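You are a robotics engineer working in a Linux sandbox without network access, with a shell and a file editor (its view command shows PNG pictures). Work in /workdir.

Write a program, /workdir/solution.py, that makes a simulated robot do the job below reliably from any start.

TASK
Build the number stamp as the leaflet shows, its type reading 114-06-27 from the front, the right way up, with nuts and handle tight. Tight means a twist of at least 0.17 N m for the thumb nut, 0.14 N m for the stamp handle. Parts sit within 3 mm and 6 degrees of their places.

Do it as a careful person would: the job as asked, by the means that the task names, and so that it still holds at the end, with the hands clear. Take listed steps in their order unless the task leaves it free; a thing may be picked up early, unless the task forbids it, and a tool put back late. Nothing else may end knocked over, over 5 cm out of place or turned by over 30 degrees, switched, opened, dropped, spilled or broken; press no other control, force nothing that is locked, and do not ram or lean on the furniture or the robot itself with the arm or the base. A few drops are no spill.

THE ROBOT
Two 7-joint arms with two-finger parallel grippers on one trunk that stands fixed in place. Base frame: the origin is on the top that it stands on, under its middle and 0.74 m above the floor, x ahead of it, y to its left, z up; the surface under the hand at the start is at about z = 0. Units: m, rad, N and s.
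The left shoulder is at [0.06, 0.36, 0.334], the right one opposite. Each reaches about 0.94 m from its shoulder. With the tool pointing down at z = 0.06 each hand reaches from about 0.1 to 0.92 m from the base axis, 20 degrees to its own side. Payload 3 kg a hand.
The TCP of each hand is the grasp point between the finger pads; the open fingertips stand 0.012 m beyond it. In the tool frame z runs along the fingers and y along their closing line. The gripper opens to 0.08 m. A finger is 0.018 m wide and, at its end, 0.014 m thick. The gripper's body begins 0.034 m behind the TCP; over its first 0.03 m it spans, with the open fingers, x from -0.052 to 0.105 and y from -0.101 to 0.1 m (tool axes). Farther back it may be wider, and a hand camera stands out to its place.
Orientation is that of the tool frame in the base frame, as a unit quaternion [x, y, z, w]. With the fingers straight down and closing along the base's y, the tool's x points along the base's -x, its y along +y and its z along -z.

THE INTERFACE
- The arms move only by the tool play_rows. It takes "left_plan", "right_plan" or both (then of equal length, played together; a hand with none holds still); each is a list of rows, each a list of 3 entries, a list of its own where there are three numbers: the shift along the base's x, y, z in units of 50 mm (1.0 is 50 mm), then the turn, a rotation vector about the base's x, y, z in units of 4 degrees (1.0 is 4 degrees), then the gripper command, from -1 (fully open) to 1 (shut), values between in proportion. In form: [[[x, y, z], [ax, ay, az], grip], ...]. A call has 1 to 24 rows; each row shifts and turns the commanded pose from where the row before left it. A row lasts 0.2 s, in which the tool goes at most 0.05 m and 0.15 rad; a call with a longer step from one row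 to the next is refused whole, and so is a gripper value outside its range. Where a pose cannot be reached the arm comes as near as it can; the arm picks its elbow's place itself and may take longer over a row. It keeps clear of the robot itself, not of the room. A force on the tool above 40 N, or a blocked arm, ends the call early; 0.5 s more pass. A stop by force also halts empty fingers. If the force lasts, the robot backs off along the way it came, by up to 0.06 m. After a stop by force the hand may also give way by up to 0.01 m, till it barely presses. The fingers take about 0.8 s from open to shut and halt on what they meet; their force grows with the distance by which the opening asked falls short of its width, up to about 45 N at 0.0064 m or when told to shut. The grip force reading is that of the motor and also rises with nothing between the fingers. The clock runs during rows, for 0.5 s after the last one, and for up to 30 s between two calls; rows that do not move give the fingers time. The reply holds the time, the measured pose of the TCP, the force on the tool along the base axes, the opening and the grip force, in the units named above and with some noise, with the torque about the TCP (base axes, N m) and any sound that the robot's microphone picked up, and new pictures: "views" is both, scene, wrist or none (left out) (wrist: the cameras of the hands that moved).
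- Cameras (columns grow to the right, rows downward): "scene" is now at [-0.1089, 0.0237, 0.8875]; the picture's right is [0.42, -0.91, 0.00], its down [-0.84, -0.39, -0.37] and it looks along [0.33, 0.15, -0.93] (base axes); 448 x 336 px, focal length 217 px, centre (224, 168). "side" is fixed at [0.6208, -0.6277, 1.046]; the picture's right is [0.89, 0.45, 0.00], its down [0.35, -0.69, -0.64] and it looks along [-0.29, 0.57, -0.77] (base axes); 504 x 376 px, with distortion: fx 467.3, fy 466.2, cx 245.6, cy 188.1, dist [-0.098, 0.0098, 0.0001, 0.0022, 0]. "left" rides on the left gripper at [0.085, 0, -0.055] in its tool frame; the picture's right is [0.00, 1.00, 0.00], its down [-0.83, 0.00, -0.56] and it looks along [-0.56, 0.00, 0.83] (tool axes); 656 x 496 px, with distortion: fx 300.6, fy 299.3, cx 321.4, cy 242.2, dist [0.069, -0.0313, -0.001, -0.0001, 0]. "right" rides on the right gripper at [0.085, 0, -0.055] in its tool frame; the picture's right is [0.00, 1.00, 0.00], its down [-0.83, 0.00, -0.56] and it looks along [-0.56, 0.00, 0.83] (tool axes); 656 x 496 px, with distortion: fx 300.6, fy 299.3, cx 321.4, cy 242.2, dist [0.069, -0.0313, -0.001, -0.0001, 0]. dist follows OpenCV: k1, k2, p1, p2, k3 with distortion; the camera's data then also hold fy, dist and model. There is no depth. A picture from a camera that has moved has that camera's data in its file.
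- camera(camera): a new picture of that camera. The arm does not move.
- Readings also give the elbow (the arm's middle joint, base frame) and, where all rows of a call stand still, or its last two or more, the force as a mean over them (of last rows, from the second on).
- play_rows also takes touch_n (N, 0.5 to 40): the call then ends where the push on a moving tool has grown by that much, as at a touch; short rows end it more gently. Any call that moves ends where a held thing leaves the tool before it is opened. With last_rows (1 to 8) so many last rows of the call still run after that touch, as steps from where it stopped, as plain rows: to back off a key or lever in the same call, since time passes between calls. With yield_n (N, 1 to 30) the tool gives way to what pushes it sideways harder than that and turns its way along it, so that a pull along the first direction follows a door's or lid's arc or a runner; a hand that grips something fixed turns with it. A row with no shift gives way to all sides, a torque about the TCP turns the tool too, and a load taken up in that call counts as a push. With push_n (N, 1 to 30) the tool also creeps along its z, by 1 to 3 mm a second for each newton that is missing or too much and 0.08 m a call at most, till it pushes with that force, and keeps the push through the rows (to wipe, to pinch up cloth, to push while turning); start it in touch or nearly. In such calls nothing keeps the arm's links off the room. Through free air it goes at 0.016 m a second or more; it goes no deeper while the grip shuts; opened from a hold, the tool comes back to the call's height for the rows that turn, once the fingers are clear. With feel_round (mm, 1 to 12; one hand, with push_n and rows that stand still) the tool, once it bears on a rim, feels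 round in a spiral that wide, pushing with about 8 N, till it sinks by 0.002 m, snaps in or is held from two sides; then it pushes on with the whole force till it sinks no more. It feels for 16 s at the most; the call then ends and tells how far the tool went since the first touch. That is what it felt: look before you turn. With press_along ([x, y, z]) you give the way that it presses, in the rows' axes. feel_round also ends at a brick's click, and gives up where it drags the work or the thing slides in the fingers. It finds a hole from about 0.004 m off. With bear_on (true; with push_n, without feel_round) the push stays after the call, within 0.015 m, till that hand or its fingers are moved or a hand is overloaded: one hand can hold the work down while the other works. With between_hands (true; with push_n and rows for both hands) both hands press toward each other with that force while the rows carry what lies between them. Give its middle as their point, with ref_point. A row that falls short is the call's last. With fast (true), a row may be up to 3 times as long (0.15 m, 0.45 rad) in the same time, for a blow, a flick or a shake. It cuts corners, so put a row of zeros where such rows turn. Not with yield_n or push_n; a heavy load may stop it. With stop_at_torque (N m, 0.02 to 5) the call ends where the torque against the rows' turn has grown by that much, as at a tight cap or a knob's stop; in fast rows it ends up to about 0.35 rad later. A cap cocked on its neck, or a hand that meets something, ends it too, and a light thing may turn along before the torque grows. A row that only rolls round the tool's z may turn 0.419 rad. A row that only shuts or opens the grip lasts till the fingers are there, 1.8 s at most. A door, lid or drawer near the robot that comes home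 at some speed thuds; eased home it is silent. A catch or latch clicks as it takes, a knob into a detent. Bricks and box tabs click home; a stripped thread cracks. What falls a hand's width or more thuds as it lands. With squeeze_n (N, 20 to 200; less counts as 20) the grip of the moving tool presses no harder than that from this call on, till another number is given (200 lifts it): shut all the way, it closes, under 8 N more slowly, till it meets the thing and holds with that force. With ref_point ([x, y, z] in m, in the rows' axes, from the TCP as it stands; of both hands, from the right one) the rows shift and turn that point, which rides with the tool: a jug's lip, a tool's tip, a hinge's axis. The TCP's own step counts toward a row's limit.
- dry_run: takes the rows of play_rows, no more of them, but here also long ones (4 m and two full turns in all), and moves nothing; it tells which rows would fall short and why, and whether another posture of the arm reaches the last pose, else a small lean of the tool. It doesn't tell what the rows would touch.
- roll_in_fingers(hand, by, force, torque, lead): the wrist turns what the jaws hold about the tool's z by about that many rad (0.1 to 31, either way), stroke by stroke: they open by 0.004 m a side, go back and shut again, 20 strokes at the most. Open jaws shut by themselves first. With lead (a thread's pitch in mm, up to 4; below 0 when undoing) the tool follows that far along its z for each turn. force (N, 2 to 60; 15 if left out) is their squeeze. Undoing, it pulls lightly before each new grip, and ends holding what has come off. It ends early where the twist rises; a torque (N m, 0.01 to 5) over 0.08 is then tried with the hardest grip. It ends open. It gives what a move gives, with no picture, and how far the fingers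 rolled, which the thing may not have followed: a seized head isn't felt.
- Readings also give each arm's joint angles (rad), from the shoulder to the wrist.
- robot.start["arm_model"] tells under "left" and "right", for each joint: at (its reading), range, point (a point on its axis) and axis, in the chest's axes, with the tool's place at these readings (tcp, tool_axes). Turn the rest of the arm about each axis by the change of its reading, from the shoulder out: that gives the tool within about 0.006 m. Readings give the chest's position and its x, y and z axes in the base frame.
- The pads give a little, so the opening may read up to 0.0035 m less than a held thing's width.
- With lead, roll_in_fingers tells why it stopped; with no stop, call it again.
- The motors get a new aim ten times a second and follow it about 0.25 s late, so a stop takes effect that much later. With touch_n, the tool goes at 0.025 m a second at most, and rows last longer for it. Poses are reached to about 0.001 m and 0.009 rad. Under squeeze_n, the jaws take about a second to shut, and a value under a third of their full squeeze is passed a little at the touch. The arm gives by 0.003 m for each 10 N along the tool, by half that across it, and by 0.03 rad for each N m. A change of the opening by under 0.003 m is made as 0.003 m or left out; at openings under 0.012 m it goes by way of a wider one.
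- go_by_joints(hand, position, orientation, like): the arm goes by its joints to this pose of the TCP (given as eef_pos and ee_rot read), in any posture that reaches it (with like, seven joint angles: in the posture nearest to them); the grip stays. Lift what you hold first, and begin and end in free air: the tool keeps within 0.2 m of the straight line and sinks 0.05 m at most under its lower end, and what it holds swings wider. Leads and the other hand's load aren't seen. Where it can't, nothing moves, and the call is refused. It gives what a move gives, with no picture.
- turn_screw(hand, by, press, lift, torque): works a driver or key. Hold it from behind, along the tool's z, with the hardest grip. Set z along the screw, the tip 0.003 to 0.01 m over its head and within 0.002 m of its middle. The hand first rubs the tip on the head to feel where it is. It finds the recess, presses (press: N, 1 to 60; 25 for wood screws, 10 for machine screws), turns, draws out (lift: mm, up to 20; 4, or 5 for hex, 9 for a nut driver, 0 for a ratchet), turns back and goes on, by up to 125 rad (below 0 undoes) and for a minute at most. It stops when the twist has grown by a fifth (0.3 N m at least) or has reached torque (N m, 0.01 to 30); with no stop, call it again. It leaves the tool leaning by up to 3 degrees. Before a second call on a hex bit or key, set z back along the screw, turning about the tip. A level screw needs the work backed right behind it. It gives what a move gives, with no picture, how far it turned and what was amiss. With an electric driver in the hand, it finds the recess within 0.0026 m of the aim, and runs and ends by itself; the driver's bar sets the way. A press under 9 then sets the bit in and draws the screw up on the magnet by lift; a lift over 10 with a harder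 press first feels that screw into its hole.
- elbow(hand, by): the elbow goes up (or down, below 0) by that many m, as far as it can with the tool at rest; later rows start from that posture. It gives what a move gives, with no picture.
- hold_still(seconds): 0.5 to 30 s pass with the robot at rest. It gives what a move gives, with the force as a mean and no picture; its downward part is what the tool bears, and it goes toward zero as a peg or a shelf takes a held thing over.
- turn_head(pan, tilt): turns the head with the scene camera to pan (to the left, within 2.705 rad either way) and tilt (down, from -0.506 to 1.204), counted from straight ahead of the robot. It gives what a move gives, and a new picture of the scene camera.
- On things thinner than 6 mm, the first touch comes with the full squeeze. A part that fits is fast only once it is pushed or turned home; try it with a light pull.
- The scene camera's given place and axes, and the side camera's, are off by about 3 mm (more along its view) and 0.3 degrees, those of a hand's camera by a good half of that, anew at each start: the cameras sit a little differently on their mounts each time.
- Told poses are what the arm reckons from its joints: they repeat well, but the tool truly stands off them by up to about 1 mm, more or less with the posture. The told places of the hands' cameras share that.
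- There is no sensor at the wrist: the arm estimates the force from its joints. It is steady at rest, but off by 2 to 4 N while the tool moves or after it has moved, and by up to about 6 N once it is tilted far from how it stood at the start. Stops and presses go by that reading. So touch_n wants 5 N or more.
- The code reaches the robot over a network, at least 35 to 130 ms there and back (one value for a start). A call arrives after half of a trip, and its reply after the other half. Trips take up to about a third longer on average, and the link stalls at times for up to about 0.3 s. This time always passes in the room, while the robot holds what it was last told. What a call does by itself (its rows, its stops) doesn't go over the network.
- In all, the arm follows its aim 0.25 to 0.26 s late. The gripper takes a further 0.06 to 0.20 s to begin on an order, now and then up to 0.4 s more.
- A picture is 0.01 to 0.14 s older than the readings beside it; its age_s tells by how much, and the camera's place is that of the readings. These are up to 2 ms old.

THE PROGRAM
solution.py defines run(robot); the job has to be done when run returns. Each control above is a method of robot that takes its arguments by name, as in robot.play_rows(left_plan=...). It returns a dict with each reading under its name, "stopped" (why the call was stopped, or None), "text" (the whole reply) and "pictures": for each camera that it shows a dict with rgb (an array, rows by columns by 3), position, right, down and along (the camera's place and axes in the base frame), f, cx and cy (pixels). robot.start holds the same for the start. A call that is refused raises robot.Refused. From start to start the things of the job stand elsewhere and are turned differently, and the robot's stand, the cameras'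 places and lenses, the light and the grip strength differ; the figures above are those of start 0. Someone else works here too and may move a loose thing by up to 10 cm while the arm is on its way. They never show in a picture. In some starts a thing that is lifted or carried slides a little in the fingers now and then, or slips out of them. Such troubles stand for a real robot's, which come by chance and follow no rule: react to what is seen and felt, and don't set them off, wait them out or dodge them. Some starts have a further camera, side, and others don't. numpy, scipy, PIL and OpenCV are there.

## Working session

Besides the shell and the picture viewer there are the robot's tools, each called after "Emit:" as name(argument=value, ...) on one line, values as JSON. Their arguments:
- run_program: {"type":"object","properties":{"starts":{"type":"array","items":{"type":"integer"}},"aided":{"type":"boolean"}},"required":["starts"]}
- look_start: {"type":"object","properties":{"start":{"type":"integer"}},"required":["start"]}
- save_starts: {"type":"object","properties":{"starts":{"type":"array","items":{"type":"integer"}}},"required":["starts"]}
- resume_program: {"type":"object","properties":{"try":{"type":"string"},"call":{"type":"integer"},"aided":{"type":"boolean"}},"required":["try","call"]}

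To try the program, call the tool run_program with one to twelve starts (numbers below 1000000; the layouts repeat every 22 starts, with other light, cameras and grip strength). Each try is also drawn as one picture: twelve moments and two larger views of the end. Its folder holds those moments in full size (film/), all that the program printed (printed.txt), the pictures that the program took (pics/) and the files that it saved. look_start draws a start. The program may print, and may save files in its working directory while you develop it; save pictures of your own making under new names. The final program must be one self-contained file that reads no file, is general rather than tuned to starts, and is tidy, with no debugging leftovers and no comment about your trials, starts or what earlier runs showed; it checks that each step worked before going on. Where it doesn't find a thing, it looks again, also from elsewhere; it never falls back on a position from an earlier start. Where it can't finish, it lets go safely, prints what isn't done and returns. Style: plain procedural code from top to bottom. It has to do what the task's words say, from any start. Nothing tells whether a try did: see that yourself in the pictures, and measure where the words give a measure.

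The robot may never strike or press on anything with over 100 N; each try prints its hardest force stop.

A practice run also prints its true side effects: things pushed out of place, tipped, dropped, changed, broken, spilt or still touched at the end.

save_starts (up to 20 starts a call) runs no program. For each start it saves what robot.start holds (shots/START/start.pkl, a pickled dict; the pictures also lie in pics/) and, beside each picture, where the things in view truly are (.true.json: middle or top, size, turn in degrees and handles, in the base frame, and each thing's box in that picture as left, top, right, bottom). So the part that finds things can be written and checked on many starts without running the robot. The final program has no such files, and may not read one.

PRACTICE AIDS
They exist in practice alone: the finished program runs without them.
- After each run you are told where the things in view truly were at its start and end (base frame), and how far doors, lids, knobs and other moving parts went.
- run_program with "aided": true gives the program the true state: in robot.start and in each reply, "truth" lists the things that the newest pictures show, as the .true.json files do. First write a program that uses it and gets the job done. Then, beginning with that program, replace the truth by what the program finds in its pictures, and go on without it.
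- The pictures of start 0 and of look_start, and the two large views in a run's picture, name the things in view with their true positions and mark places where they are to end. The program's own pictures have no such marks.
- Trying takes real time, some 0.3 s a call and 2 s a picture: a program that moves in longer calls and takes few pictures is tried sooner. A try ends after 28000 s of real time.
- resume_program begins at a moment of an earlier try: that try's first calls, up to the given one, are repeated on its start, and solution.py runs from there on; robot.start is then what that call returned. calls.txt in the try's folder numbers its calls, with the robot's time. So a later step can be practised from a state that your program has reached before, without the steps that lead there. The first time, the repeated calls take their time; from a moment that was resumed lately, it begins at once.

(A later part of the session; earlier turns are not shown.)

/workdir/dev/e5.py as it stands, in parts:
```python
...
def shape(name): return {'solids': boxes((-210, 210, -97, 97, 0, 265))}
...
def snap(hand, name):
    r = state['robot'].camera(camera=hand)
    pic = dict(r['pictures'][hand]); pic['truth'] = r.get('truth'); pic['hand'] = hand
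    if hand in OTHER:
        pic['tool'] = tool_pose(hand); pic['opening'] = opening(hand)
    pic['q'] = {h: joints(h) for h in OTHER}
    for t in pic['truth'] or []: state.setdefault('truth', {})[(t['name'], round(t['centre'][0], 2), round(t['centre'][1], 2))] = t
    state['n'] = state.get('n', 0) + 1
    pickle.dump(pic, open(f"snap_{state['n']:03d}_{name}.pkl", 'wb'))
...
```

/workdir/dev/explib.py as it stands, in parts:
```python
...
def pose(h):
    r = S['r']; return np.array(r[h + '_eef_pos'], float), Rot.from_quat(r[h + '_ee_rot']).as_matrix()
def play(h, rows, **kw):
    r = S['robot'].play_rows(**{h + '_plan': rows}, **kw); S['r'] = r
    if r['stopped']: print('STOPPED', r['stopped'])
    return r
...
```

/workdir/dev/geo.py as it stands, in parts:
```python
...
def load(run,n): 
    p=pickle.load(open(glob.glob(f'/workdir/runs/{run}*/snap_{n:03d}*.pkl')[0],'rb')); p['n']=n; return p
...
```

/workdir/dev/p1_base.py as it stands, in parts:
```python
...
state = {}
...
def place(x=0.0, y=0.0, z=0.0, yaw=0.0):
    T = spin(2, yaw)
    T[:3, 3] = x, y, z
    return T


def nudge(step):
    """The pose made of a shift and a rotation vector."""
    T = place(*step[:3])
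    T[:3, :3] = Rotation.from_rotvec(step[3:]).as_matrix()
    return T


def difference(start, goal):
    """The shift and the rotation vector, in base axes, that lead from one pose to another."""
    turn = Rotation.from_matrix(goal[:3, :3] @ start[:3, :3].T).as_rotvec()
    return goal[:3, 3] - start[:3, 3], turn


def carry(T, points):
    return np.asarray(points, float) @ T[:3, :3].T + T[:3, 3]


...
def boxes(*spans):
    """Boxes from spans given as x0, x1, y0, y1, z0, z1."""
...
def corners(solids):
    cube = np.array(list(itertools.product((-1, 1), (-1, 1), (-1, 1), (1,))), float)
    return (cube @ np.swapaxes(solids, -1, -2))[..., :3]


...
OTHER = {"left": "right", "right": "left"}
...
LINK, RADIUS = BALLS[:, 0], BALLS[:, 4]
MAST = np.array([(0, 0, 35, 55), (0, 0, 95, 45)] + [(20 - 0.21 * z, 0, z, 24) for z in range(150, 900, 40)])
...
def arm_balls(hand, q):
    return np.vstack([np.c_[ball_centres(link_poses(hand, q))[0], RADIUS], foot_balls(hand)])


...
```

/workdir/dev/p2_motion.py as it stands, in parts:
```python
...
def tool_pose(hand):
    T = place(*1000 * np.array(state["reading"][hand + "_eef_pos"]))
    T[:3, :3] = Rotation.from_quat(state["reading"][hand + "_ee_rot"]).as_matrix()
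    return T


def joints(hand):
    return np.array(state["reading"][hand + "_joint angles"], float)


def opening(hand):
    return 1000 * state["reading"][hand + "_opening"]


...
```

View /tmp/m.png

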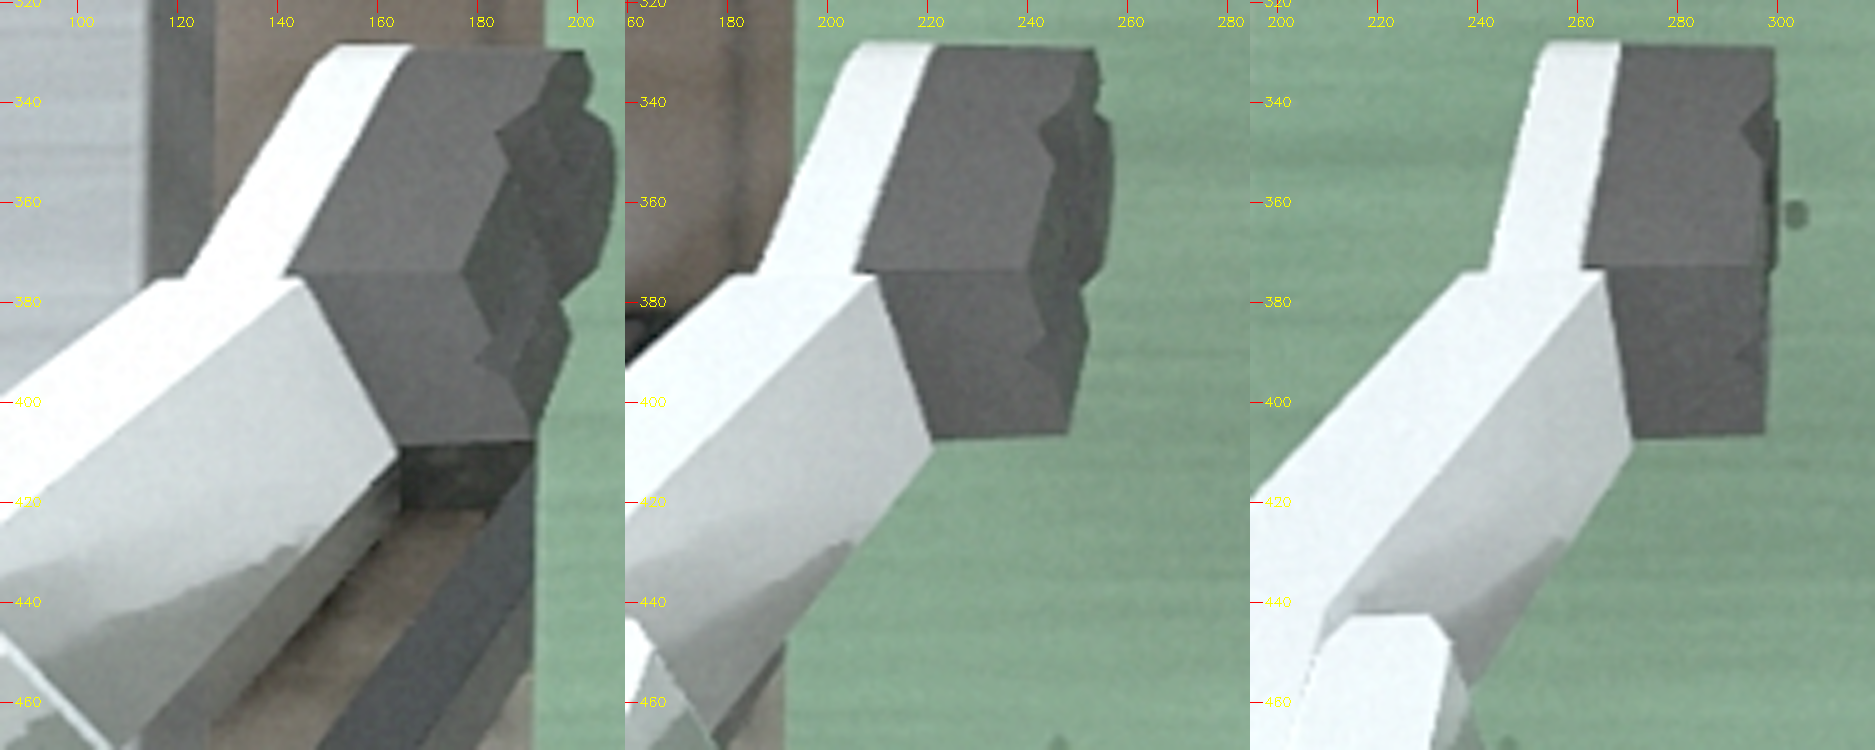

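```bash
cd /workdir/dev; cat > p3_vision.py <<'E'


# ---------------------------------------------------------------- pictures

CAMERA = np.array([[0, -0.8264, -0.5631, 85], [1, 0, 0, 0], [0, -0.5631, 0.8264, -55], [0, 0, 0, 1]])


def make_view(hand, picture, tool, gap, arms):
    """A picture with its camera's pose and a mask of the pixels that the robot itself leaves free."""
    axes = np.array([picture["right"], picture["down"], picture["along"]]).T
    tool = tool.copy()
    tool[:3, :3] = Rotation.from_matrix(axes @ CAMERA[:3, :3].T).as_matrix()
    view = {"hand": hand, "tool": tool, "gap": gap, "eye": tool @ state["mount"][hand] @ CAMERA,
            "image": cv2.GaussianBlur(np.asarray(picture["rgb"], np.float32), (0, 0), 0.6),
            "focal": np.array([picture["f"], picture.get("fy", picture["f"])]),
            "centre": np.array([picture["cx"], picture["cy"]]), "dist": picture.get("dist", np.zeros(5))}
    free = np.zeros(view["image"].shape[:2], np.uint8)
    free[4:-4, 4:-4] = 1
    outlines = []
    for s in (1, -1):
        pad = corners(boxes((-9, 9, s * (gap / 2 + 0.5), s * (gap / 2 + 14.5), -6.5, 12.5)))[0]
        neck = corners(boxes((-10, 10, s * (gap / 2 + 8), s * (gap / 2 + 16), -6.5, -5)))[0]
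        root = corners(boxes((-13, 13, s * (gap / 2 + 8), s * (gap / 2 + 28), -45, -25)))[0]
        outlines += [carry(tool, pad), carry(tool, np.vstack([neck, root]))]
    round_about = np.array([d for d in itertools.product((-1, 0, 1), repeat=3) if any(d)], float)
    round_about /= norm(round_about, axis=1, keepdims=True)
    own = arm_balls(hand, arms[hand])[np.r_[LINK <= 3, True, True]]
    for *centre, radius in np.vstack([MAST, own, arm_balls(OTHER[hand], arms[OTHER[hand]])]):
        if carry(inv(view["eye"]), centre)[2] > radius + 20:
            outlines.append(centre + radius * round_about)
    for outline in outlines:
        cv2.fillConvexPoly(free, cv2.convexHull(np.round(project(view, outline)).astype(np.int32)), 0)
    view["free"] = cv2.erode(free, np.ones((3, 3), np.uint8))
    return view


def look(hand):
    picture = state["robot"].camera(camera=hand)["pictures"][hand]
    return make_view(hand, picture, tool_pose(hand), opening(hand), {h: joints(h) for h in OTHER})


def project(view, points):
    seen = carry(inv(view["eye"]), points)
    x, y = np.moveaxis(seen[..., :2] / np.maximum(seen[..., 2:], 1), -1, 0)
    k1, k2, p1, p2 = view["dist"][:4]
    r = np.minimum(x * x + y * y, 2.4)
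    bend = 1 + k1 * r + k2 * r * r
    u, v = x * bend + p2 * (r + 2 * x * x) + 2 * p1 * x * y, y * bend + p1 * (r + 2 * y * y) + 2 * p2 * x * y
    pixels = np.stack([u, v], -1) * view["focal"] + view["centre"]
    return np.where(seen[..., 2:] > 15, np.clip(pixels, -9000, 9000), -9000)


def sample(image, pixels, way=cv2.INTER_LINEAR):
    grid = pixels.reshape(len(pixels), -1, 2).astype(np.float32)
    return cv2.remap(image, grid[..., 0], grid[..., 1], way).reshape(pixels.shape[:-1] + image.shape[2:])


def is_free(view, pixels):
    return sample(view["free"], pixels, cv2.INTER_NEAREST) > 0


def covered(points, eye, solids):
    """Whether a box stands between each point and the eye."""
    hidden = np.zeros(len(points), bool)
    for solid in solids:
        half = norm(solid[:3, :3], axis=0)
        axes = solid[:3, :3] / half
        start, way = (points - solid[:3, 3]) @ axes, (eye - points) @ axes + 1e-9
        near, far = (0.2 - half - start) / way, (half - 0.2 - start) / way
        hidden |= np.maximum(np.minimum(near, far).max(1), 0) < np.minimum(np.maximum(near, far).min(1), 1)
    return hidden


def line(start, end, spacing=3.0):
    """Points along an edge, each with the edge's direction."""
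    start, way = np.array(start, float), np.subtract(end, start)
    count = max(2, int(norm(way) / spacing))
    return np.c_[start + np.outer((np.arange(count) + 1) / (count + 1), way), np.tile(way / norm(way), (count, 1))]


def rectangle(x0, x1, y0, y1, z, spacing=3.0):
    ends = [(x0, y0, z), (x1, y0, z), (x1, y1, z), (x0, y1, z)]
    return np.vstack([line(ends[k - 1], ends[k], spacing) for k in range(4)])


def ring(x, z, radius, count):
    a = np.arange(count) * 2 * np.pi / count
    return np.c_[x + radius * np.cos(a), radius * np.sin(a), z + 0 * a, -np.sin(a), np.cos(a), 0 * a]


def edge_profiles(view, T, edges, reach):
    """For each edge point: its pixel, its normal, the colour steps across it and how it moves with the pose."""
    def pixels_at(pose, shift=0.0):
        return project(view, carry(pose, edges[:, :3] + shift * edges[:, 3:]))
    pixels = pixels_at(T)
    along = pixels_at(T, 0.1) - pixels
    along /= norm(along, axis=1, keepdims=True) + 1e-9
    normal = along[:, ::-1] * [-1, 1]
    across = np.arange(-reach - 1, reach + 1.01, 0.5)
    grid = (pixels[:, None, None] + across[:, None, None] * normal[:, None, None]
            + np.array([-1.5, 0, 1.5])[:, None] * along[:, None, None])
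    colours = 16 * np.sqrt(np.maximum(sample(view["image"], grid, cv2.INTER_CUBIC).mean(2), 0) + 10)
    steps = norm(colours[:, 2:] - colours[:, :-2], axis=2)
    if "free" in view:
        steps *= is_free(view, grid[:, 1:-1, 1])
    motion = np.stack([((pixels_at(T @ nudge(1e-3 * unit)) - pixels) * normal).sum(1) * 1e3 for unit in np.eye(6)], 1)
    return steps, motion


def gather(views, T, edges_of, reach):
    found = [edge_profiles(view, T, edges, reach) for view in views for edges in [edges_of(view, T)] if len(edges)]
    return [np.concatenate(part) for part in zip(*found)] if found else (np.zeros((0, int(4 * reach) + 3)), np.zeros((0, 6)))


def search(views, T, edges_of, play):
    """The pose within the play (rows of steps in the part's axes) whose edges meet most colour steps."""
    _, motion = gather(views, T, edges_of, 1)
    if len(motion) < 8:
        return T
    widths = np.percentile(np.abs(motion @ play.T), 90, axis=0)
    reach = int(min(widths.sum() + 3, 70))
    steps, motion = gather(views, T, edges_of, reach)
    steps = steps / (steps + 6)
    steps = cv2.GaussianBlur(steps, (0, 1), 1.2) - cv2.GaussianBlur(steps, (0, 1), 6)
    pick = np.linspace(0, len(steps) - 1, min(len(steps), 500)).astype(int)
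    grain = max(1.5, (np.prod(2 * widths + 1) / 12000) ** (1 / len(play)))
    shares = np.array(list(itertools.product(*[np.linspace(-1, 1, 2 * int(np.ceil(w / grain)) + 1) for w in widths])))
    index = np.clip(np.rint(2 * (shares @ play @ motion[pick].T + reach) + 1), 0, steps.shape[1] - 1).astype(int)
    score = steps[pick, index].sum(1) * (1 - 0.08 * (shares ** 2).mean(1))
    return T @ nudge(shares[score.argmax()] @ play)


def refine(views, T, edges_of, play):
    """Draws the edges onto the nearest colour steps. Gives the pose and the share of edge points that found one."""
    moved, met = np.zeros(len(play)), 0.0
    for reach in (4, 3, 2, 2):
        steps, motion = gather(views, T, edges_of, reach)
        if len(steps) < 8:
            return T, 0.0
        across = np.arange(-reach, reach + 0.01, 0.5)
        peaks = np.where((steps[:, 1:-1] >= steps[:, :-2]) & (steps[:, 1:-1] > steps[:, 2:]), steps[:, 1:-1], 0)
        best = (peaks * np.exp(-(across / reach) ** 2)).argmax(1)
        before, top, after = (steps[np.arange(len(steps)), best + k] for k in range(3))
        offset = across[best] + 0.25 * (before - after) / np.minimum(before - 2 * top + after, -1e-6)
        strength = np.where(peaks.max(1) > 2.5, np.minimum(top / 10, 1), 0)
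        offset = np.clip(offset, -reach, reach)
        J, step = motion @ play.T, np.zeros(len(play))
        for _ in range(8):
            weight = strength / (1 + ((offset - J @ step) / (0.3 * reach)) ** 2)
            step = np.linalg.solve(J.T @ (weight[:, None] * J) + 2 * np.eye(len(play)), J.T @ (weight * offset) - 2 * moved)
        T, moved = T @ nudge(step @ play), moved + step
        met = np.mean(np.minimum(2 * strength, 1) * (np.abs(offset - J @ step) < 0.9))
    return T, met
E
cat > lib.py <<'E'
import glob, pickle, json, os, time, sys
for _f in ['p1_base','p2_motion','p3_vision','p4_parts','p5_find','p6_plan']:
    if os.path.exists(f'/workdir/dev/{_f}.py'): exec(compile(open(f'/workdir/dev/{_f}.py').read(), _f, 'exec'))
np.set_printoptions(precision=2,suppress=True,linewidth=200)
def trace(*a): pass
def rundir(n): return sorted(glob.glob(f'/workdir/runs/008_start{n}')+glob.glob(f'/workdir/runs/009_start{n}')+glob.glob(f'/workdir/runs/010_start{n}'))[-1]
def pics(n,kind=''): return [pickle.load(open(f,'rb')) for f in sorted(glob.glob(rundir(n)+f'/snap_*{kind}*.pkl'))]
def mk(p): return make_view(p['hand'],p,p['tool'],p['opening'],p['q'])
def truth(n):
    out={}
    ts=[t for p in pics(n) for t in p['truth'] or []]
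    for f in glob.glob(f'/workdir/shots/{n}/pics/*.true.json'): ts+=json.load(open(f))['things']
    for t in ts:
        c=np.array(t['centre'])*1000
        if not any(norm(c-np.array(u['centre'])*1000)<5 for u in out.get(t['name'],[])): out.setdefault(t['name'],[]).append(t)
    return out
state.update(mount={h:np.eye(4) for h in OTHER},places={},held={})
E
cat > t10.py <<'E'
exec(open('/workdir/dev/lib.py').read())
from scipy.optimize import least_squares
# finger edges: (x,y,z) end points for the +y finger, y from the pad's face
S=np.array([[(9,1.5,12),(9,8,12)],[(9,9,11),(9,9,-5)],[(-9,1,-6),(-9,8,-6)],[(8,8,-6),(-8,8,-6)],[(9,14,10),(9,14,-4)],[(-10,9,-8),(-10,14,-18)],[(10,16,-7),(10,22,-17)]],float)
def edges(S,view):
    return np.vstack([line((a+[0,view['gap']/2,0])*[1,s,1],(b+[0,view['gap']/2,0])*[1,s,1],0.8) for s in(1,-1) for a,b in S])
sets=[]
for n in range(22):
    P=pics(n)[:11]
    for i in (0,6):
        V=[mk(p) for p in P[i:i+3]]
        for v in V: del v['free']
        sets.append(V)
def draw(V,T,S,f):
    ims=[]
    for v in V:
        im=cv2.resize(v['image'].astype(np.uint8),None,fx=4,fy=4,interpolation=cv2.INTER_CUBIC)
        for u in project(v,carry(v['tool']@T,edges(S,v)[:,:3])): cv2.circle(im,(int(u[0]*4+2),int(u[1]*4+2)),1,(255,0,0),-1)
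        ims.append(im[1260:1900,300:2300])
    cv2.imwrite(f,np.vstack(ims)[...,::-1])
draw(sets[21][::2],np.eye(4),S,'/tmp/m.png')
E
python3 t10.py
```

```text
(no output)
```

View /tmp/m.png

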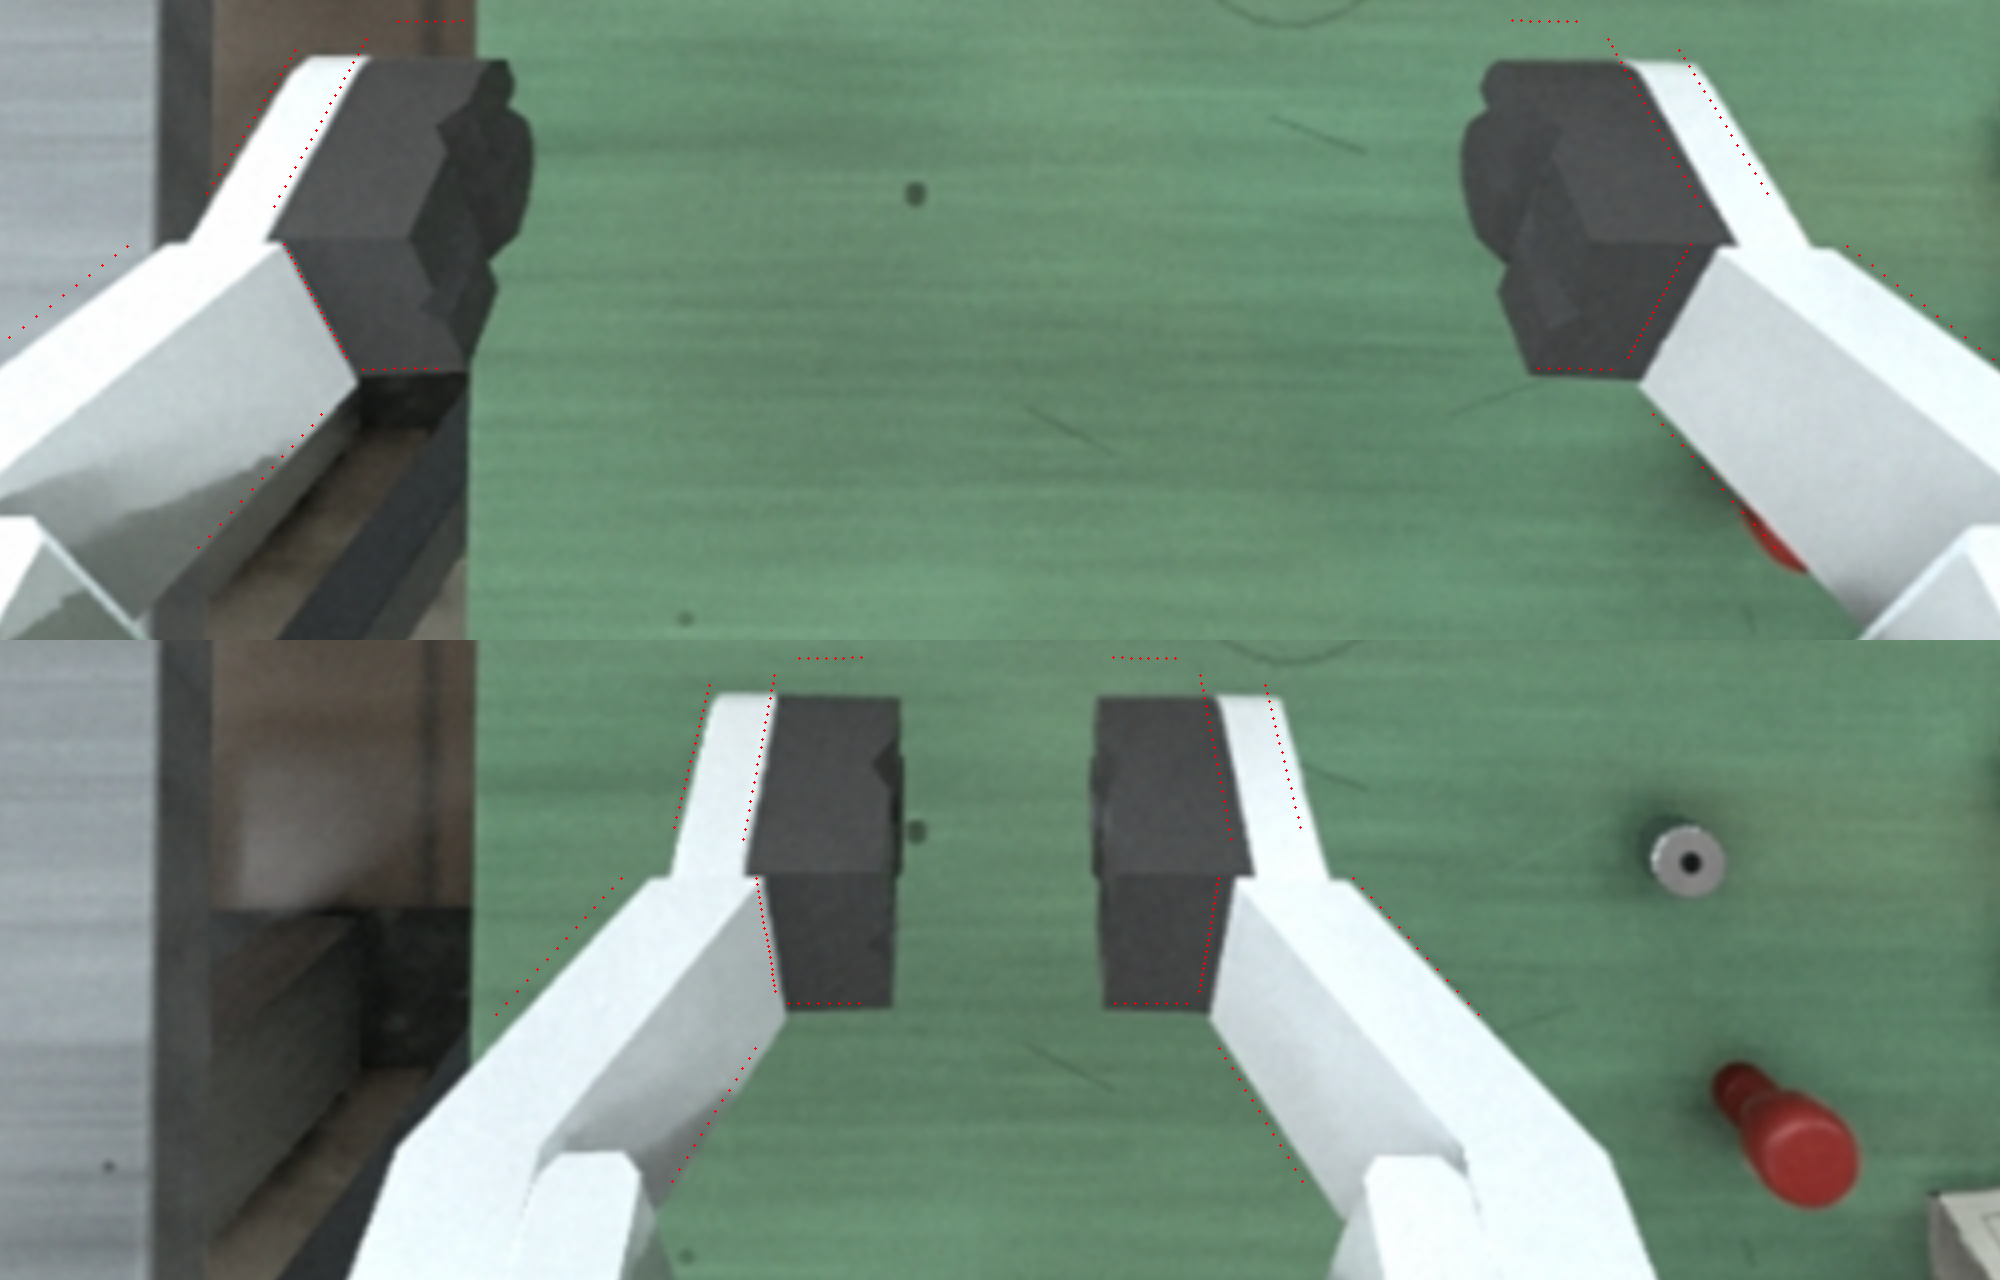

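```bash
cd /workdir/dev; cat >> t10.py <<'E'
S=np.array([[(8.8,1.5,9),(8.8,8,9)],[(8.8,9,7.5),(8.8,9,-7)],[(-8.8,1.5,-7),(-8.8,7,-7)],[(7,8.6,-7),(-7,8.6,-7)],[(8.8,13.5,7),(8.8,13.5,-5)],[(-10,10,-9),(-10,15,-19)],[(10,16,-9),(10,21,-17)]],float)
def E(S,view,n=10):
    t=(np.arange(n)+0.5)/n; out=[]
    for s in (1,-1):
        for a,b in S:
            out.append(np.c_[(a+np.outer(t,b-a)+[0,view['gap']/2,0])*[1,s,1],np.tile((b-a)/norm(b-a)*[1,s,1],(n,1))])
    return np.vstack(out)
play=np.diag([2,2,2,.004,.004,.004])
Ts=[np.eye(4) for _ in sets]
for it in range(7):
    A=[[] for _ in S]; b=[[] for _ in S]; mets=[]
    for k,V in enumerate(sets):
        tool=V[0]['tool']; 
        for v in V: v['eye']=CAMERA.copy()
        ed=lambda v,T:E(S,v)
        if it<2: Ts[k]=search(V,np.eye(4),ed,np.diag([3,3,3,0,0,0.])[:3])
        Ts[k],m=refine(V,Ts[k],ed,play); mets.append(m)
        for v in V:
            e=E(S,v); st,mo=edge_profiles(v,Ts[k],e,4 if it<3 else 2)
            i=st[:,1:-1].argmax(1); ar=np.arange(len(st)); p,q,r=st[ar,i],st[ar,i+1],st[ar,i+2]
            off=(i-(st.shape[1]-3)/2)*.5+np.clip(.25*(p-r)/np.minimum(p-2*q+r,-1e-6),-.5,.5)
            for j in ar[q>8]:
                sg=(j//10)%len(S); t=(j%10+.5)/10; m3=mo[j,:3]*[1,1 if j<10*len(S) else -1,1]
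                A[sg].append(np.r_[m3*(1-t),m3*t]); b[sg].append(off[j])
    rs=[]
    for j in range(len(S)):
        a,y=np.array(A[j]),np.array(b[j]); x=np.zeros(6)
        for _ in range(10):
            w=1/(1+((y-a@x)/(1.5 if it<3 else .4))**2); x=np.linalg.solve(a.T@(w[:,None]*a)+20*np.eye(6),a.T@(w*y))
        S[j]+=x.reshape(2,3); rs.append(np.median(np.abs(y-a@x)))
    D=np.array([np.r_[difference(np.eye(4),T)] .ravel() if 0 else np.concatenate(difference(np.eye(4),T)) for T in Ts]); mean=D.mean(0)
    print(it,np.mean(mets).round(2),np.min(mets).round(2),np.array(rs),mean*[1,1,1,1e3,1e3,1e3],D.std(0)*[1,1,1,1e3,1e3,1e3])
    mean[[1,3,5]]=0
    S=carry(nudge(mean),S); Ts=[T@inv(nudge(mean)) for T in Ts]
print(S.reshape(-1,6))
print('start10 right mount',np.concatenate(difference(np.eye(4),inv(Ts[21])))*[1,1,1,1e3,1e3,1e3])
print((D[0::2].mean(0),D[1::2].mean(0)))
c=np.array([85,0,-55.]); m=np.array([0.52,-0.62,1.64,3.09e-3,-4.73e-3,-1.02e-3]); M=place(*c)@nudge(m)@place(*-c); print('bundle',np.concatenate(difference(np.eye(4),M))*[1,1,1,1e3,1e3,1e3])
E
time python3 t10.py
```

```text
0 0.53 0.39 [0.18 0.28 0.22 0.35 0.33 0.22 0.23] [ 0.81 -0.13 -0.49  0.06 -1.02  0.01] [1.19 0.97 1.64 1.34 0.65 1.3 ]
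1 0.9 0.81 [0.18 0.22 0.12 0.12 0.18 0.15 0.14] [ 0.03 -0.12 -0.03  0.05  0.51  0.2 ] [1.42 0.97 1.82 1.61 1.25 1.21]
2 0.97 0.94 [0.17 0.21 0.11 0.09 0.17 0.14 0.13] [-0.01 -0.12  0.01  0.06 -0.09  0.21] [1.42 0.97 1.82 1.87 2.11 1.53]
3 0.97 0.94 [0.17 0.19 0.11 0.09 0.17 0.14 0.11] [ 0.   -0.12 -0.    0.06  0.04  0.21] [1.42 0.97 1.82 1.95 2.62 1.67]
4 0.97 0.93 [0.17 0.18 0.11 0.09 0.17 0.13 0.11] [ 0.   -0.12 -0.    0.07 -0.07  0.22] [1.42 0.97 1.83 1.97 2.91 1.73]
5 0.97 0.93 [0.17 0.17 0.11 0.09 0.17 0.13 0.11] [ 0.   -0.12 -0.    0.07 -0.06  0.23] [1.42 0.97 1.83 1.97 3.08 1.75]
6 0.97 0.94 [0.17 0.18 0.11 0.09 0.17 0.13 0.11] [ 0.   -0.12 -0.    0.08 -0.05  0.23] [1.42 0.97 1.83 1.97 3.17 1.76]
[[  9.12   1.51   8.74   9.32   8.     8.7 ]
 [  8.66   9.35   6.99   8.72   9.33  -7.51]
 [ -7.45   1.5   -6.45  -7.68   6.99  -6.48]
 [  7.86   7.94  -6.22  -6.14   7.92  -6.23]
 [  8.61  14.38   6.49   8.68  14.42  -5.5 ]
 [ -9.4    9.87  -9.6  -10.11  15.45 -19.28]
 [  8.98  17.26  -8.75   9.73  21.93 -16.93]]
start10 right mount [ 0.01 -0.79  0.82  2.56 -4.08 -0.87]
(array([-0.16, -0.02,  0.36, -0.  ,  0.  ,  0.  ]), array([ 0.16, -0.21, -0.36,  0.  , -0.  , -0.  ]))
bundle [ 0.26 -0.7   1.24  3.09 -4.73 -1.02]
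real	0m12.927s
user	0m17.802s
sys	0m0.328s
```

```bash
cd /workdir/dev; cat > t11.py <<'E'
exec(open('/workdir/dev/lib.py').read())
ims=[]
for n,k,name in [(10,'handlehover','stamp handle'),(12,'handlehover','stamp handle'),(14,'nuthover','thumb nut'),(6,'nuthover','thumb nut'),(9,'nuthover','thumb nut'),(6,'typehover',''),(12,'typehover','')]:
    p=pics(n,k)[0]; v=mk(p); c=p['tool'][:3,3]*[1,1,0]+[0,0,15]; u=project(v,c).astype(int)
    ims.append(cv2.resize(p['rgb'][u[1]-55:u[1]+55,u[0]-55:u[0]+55][::-1,::-1],None,fx=4,fy=4,interpolation=cv2.INTER_CUBIC))
p=pickle.load(open(glob.glob('../runs/007*/snap_015*.pkl')[0],'rb')); ims.append(cv2.resize(p['rgb'][::-1,::-1][235:415,420:600],(440,440),interpolation=cv2.INTER_CUBIC))
cv2.imwrite('/tmp/m.png',np.vstack([np.hstack(ims[:4]),np.hstack(ims[4:])])[...,::-1])
E
python3 t11.py
```

```text
Traceback (most recent call last):
  File "/workdir/dev/t11.py", line 4, in <module>
    p=pics(n,k)[0]; v=mk(p); c=p['tool'][:3,3]*[1,1,0]+[0,0,15]; u=project(v,c).astype(int)
      ~~~~~~~~~^^^
IndexError: list index out of range
```

View /tmp/m.png

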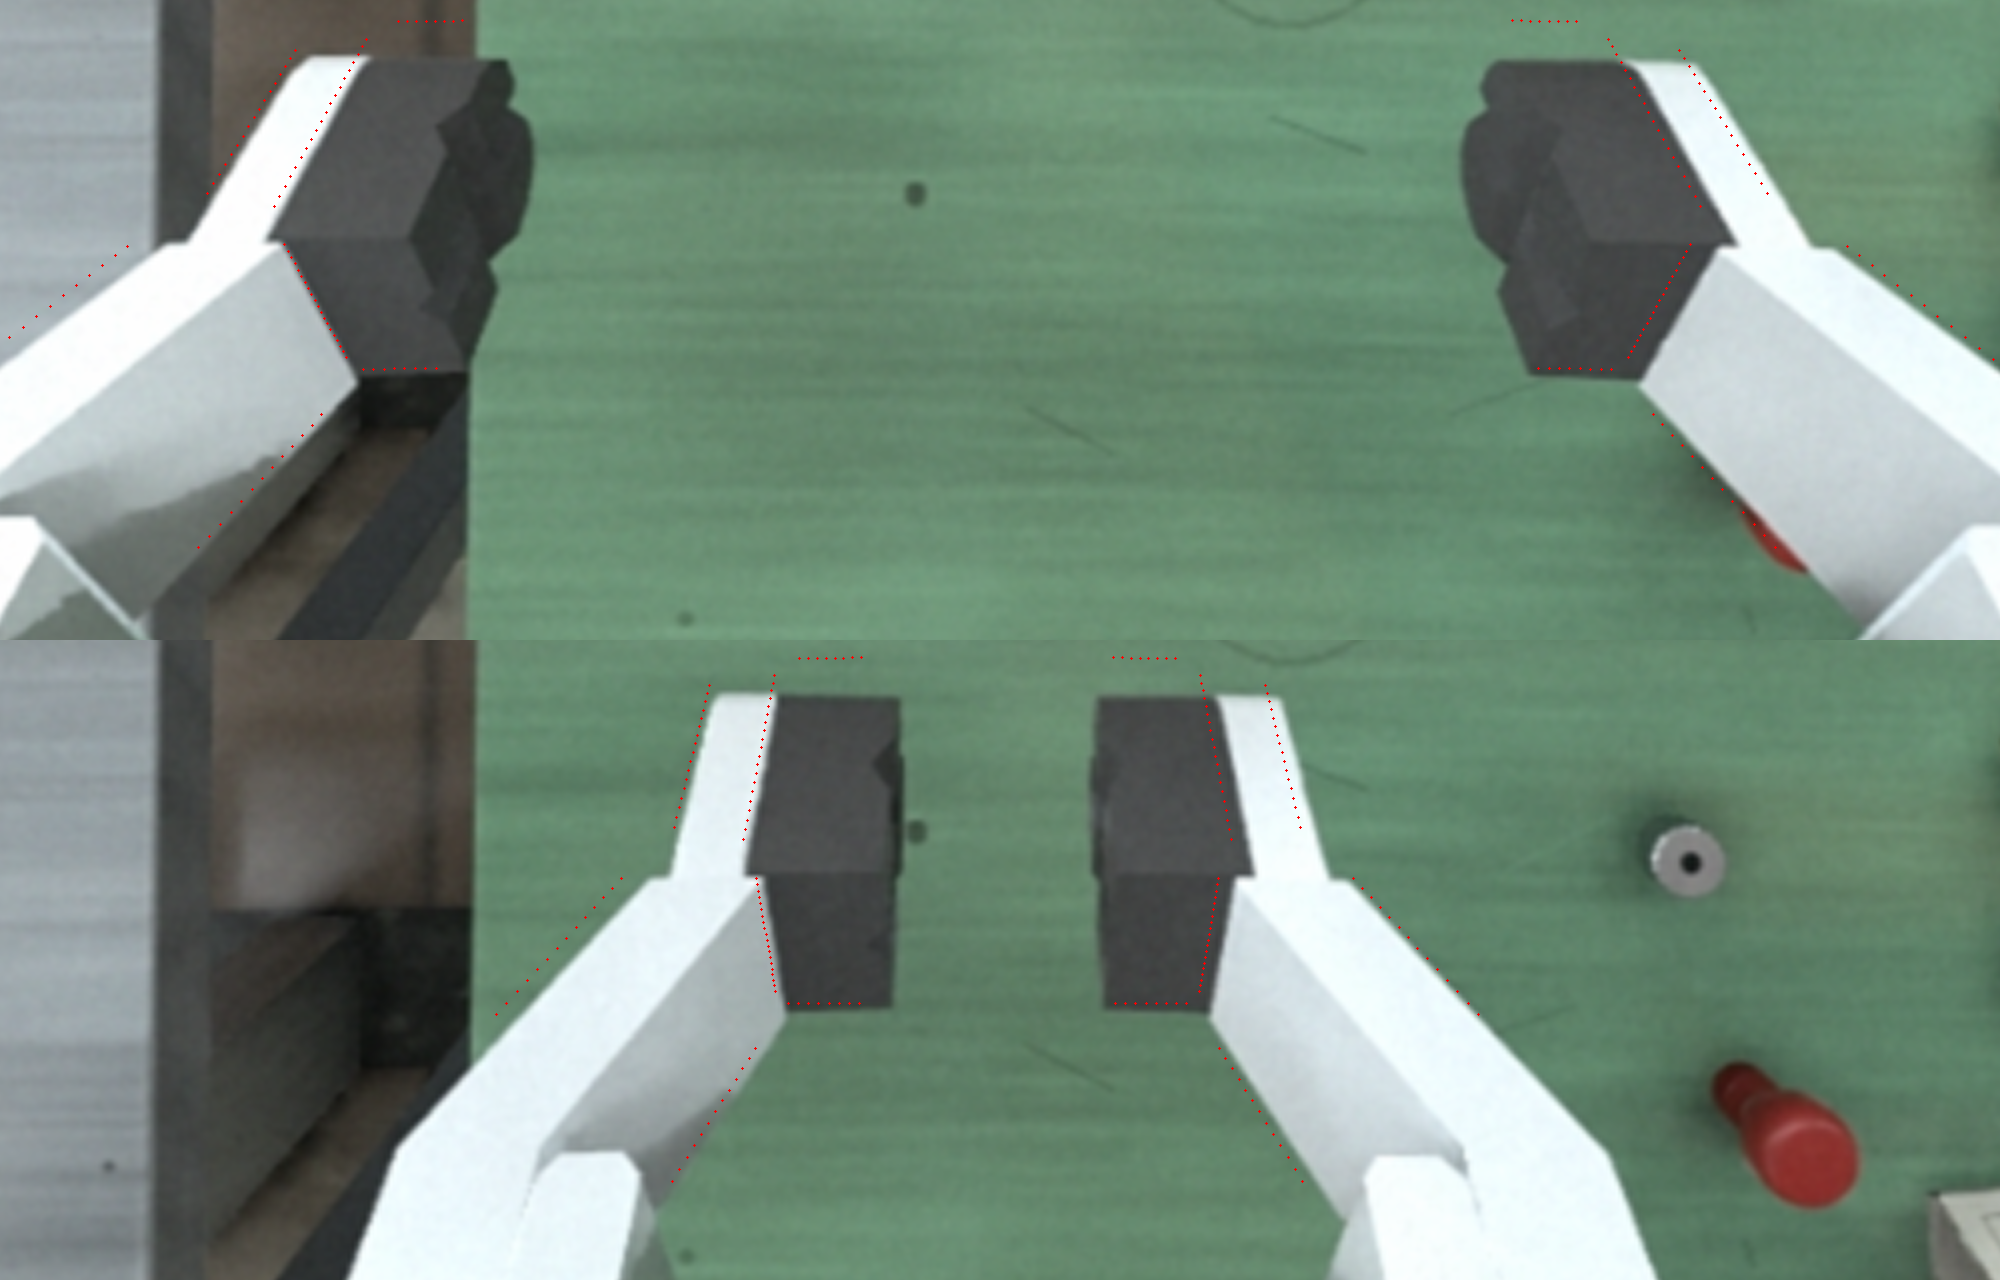

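```bash
cd /workdir/dev; rm /tmp/m.png; cat > t11.py <<'E'
exec(open('/workdir/dev/lib.py').read())
ims=[]
for k,c,z in (('handlehover',2,18),('nuthover',3,10),('typehover',2,30)):
    got=[(n,p) for n in range(6,22) for p in pics(n,k)[:1]]; print(k,[n for n,p in got])
    for n,p in got[:c]:
        v=mk(p); u=project(v,p['tool'][:3,3]*[1,1,0]+[0,0,z]).astype(int)
        ims.append(cv2.resize(p['rgb'][u[1]-55:u[1]+55,u[0]-55:u[0]+55][::-1,::-1],None,fx=4,fy=4,interpolation=cv2.INTER_CUBIC))
p=pickle.load(open(glob.glob('../runs/007*/snap_015*.pkl')[0],'rb')); ims.append(cv2.resize(p['rgb'][::-1,::-1][235:415,420:600],(440,440),interpolation=cv2.INTER_CUBIC))
cv2.imwrite('/tmp/m.png',np.vstack([np.hstack(ims[:4]),np.hstack(ims[4:])])[...,::-1])
E
python3 t11.py
```

```text
handlehover [6, 9, 10, 11, 12, 14, 15, 16, 17, 20]
nuthover [6, 7, 9, 10, 11, 12, 13, 14, 15, 16, 17, 18, 19, 20, 21]
typehover [6, 7, 8, 9, 13, 14, 15, 19, 20]
```

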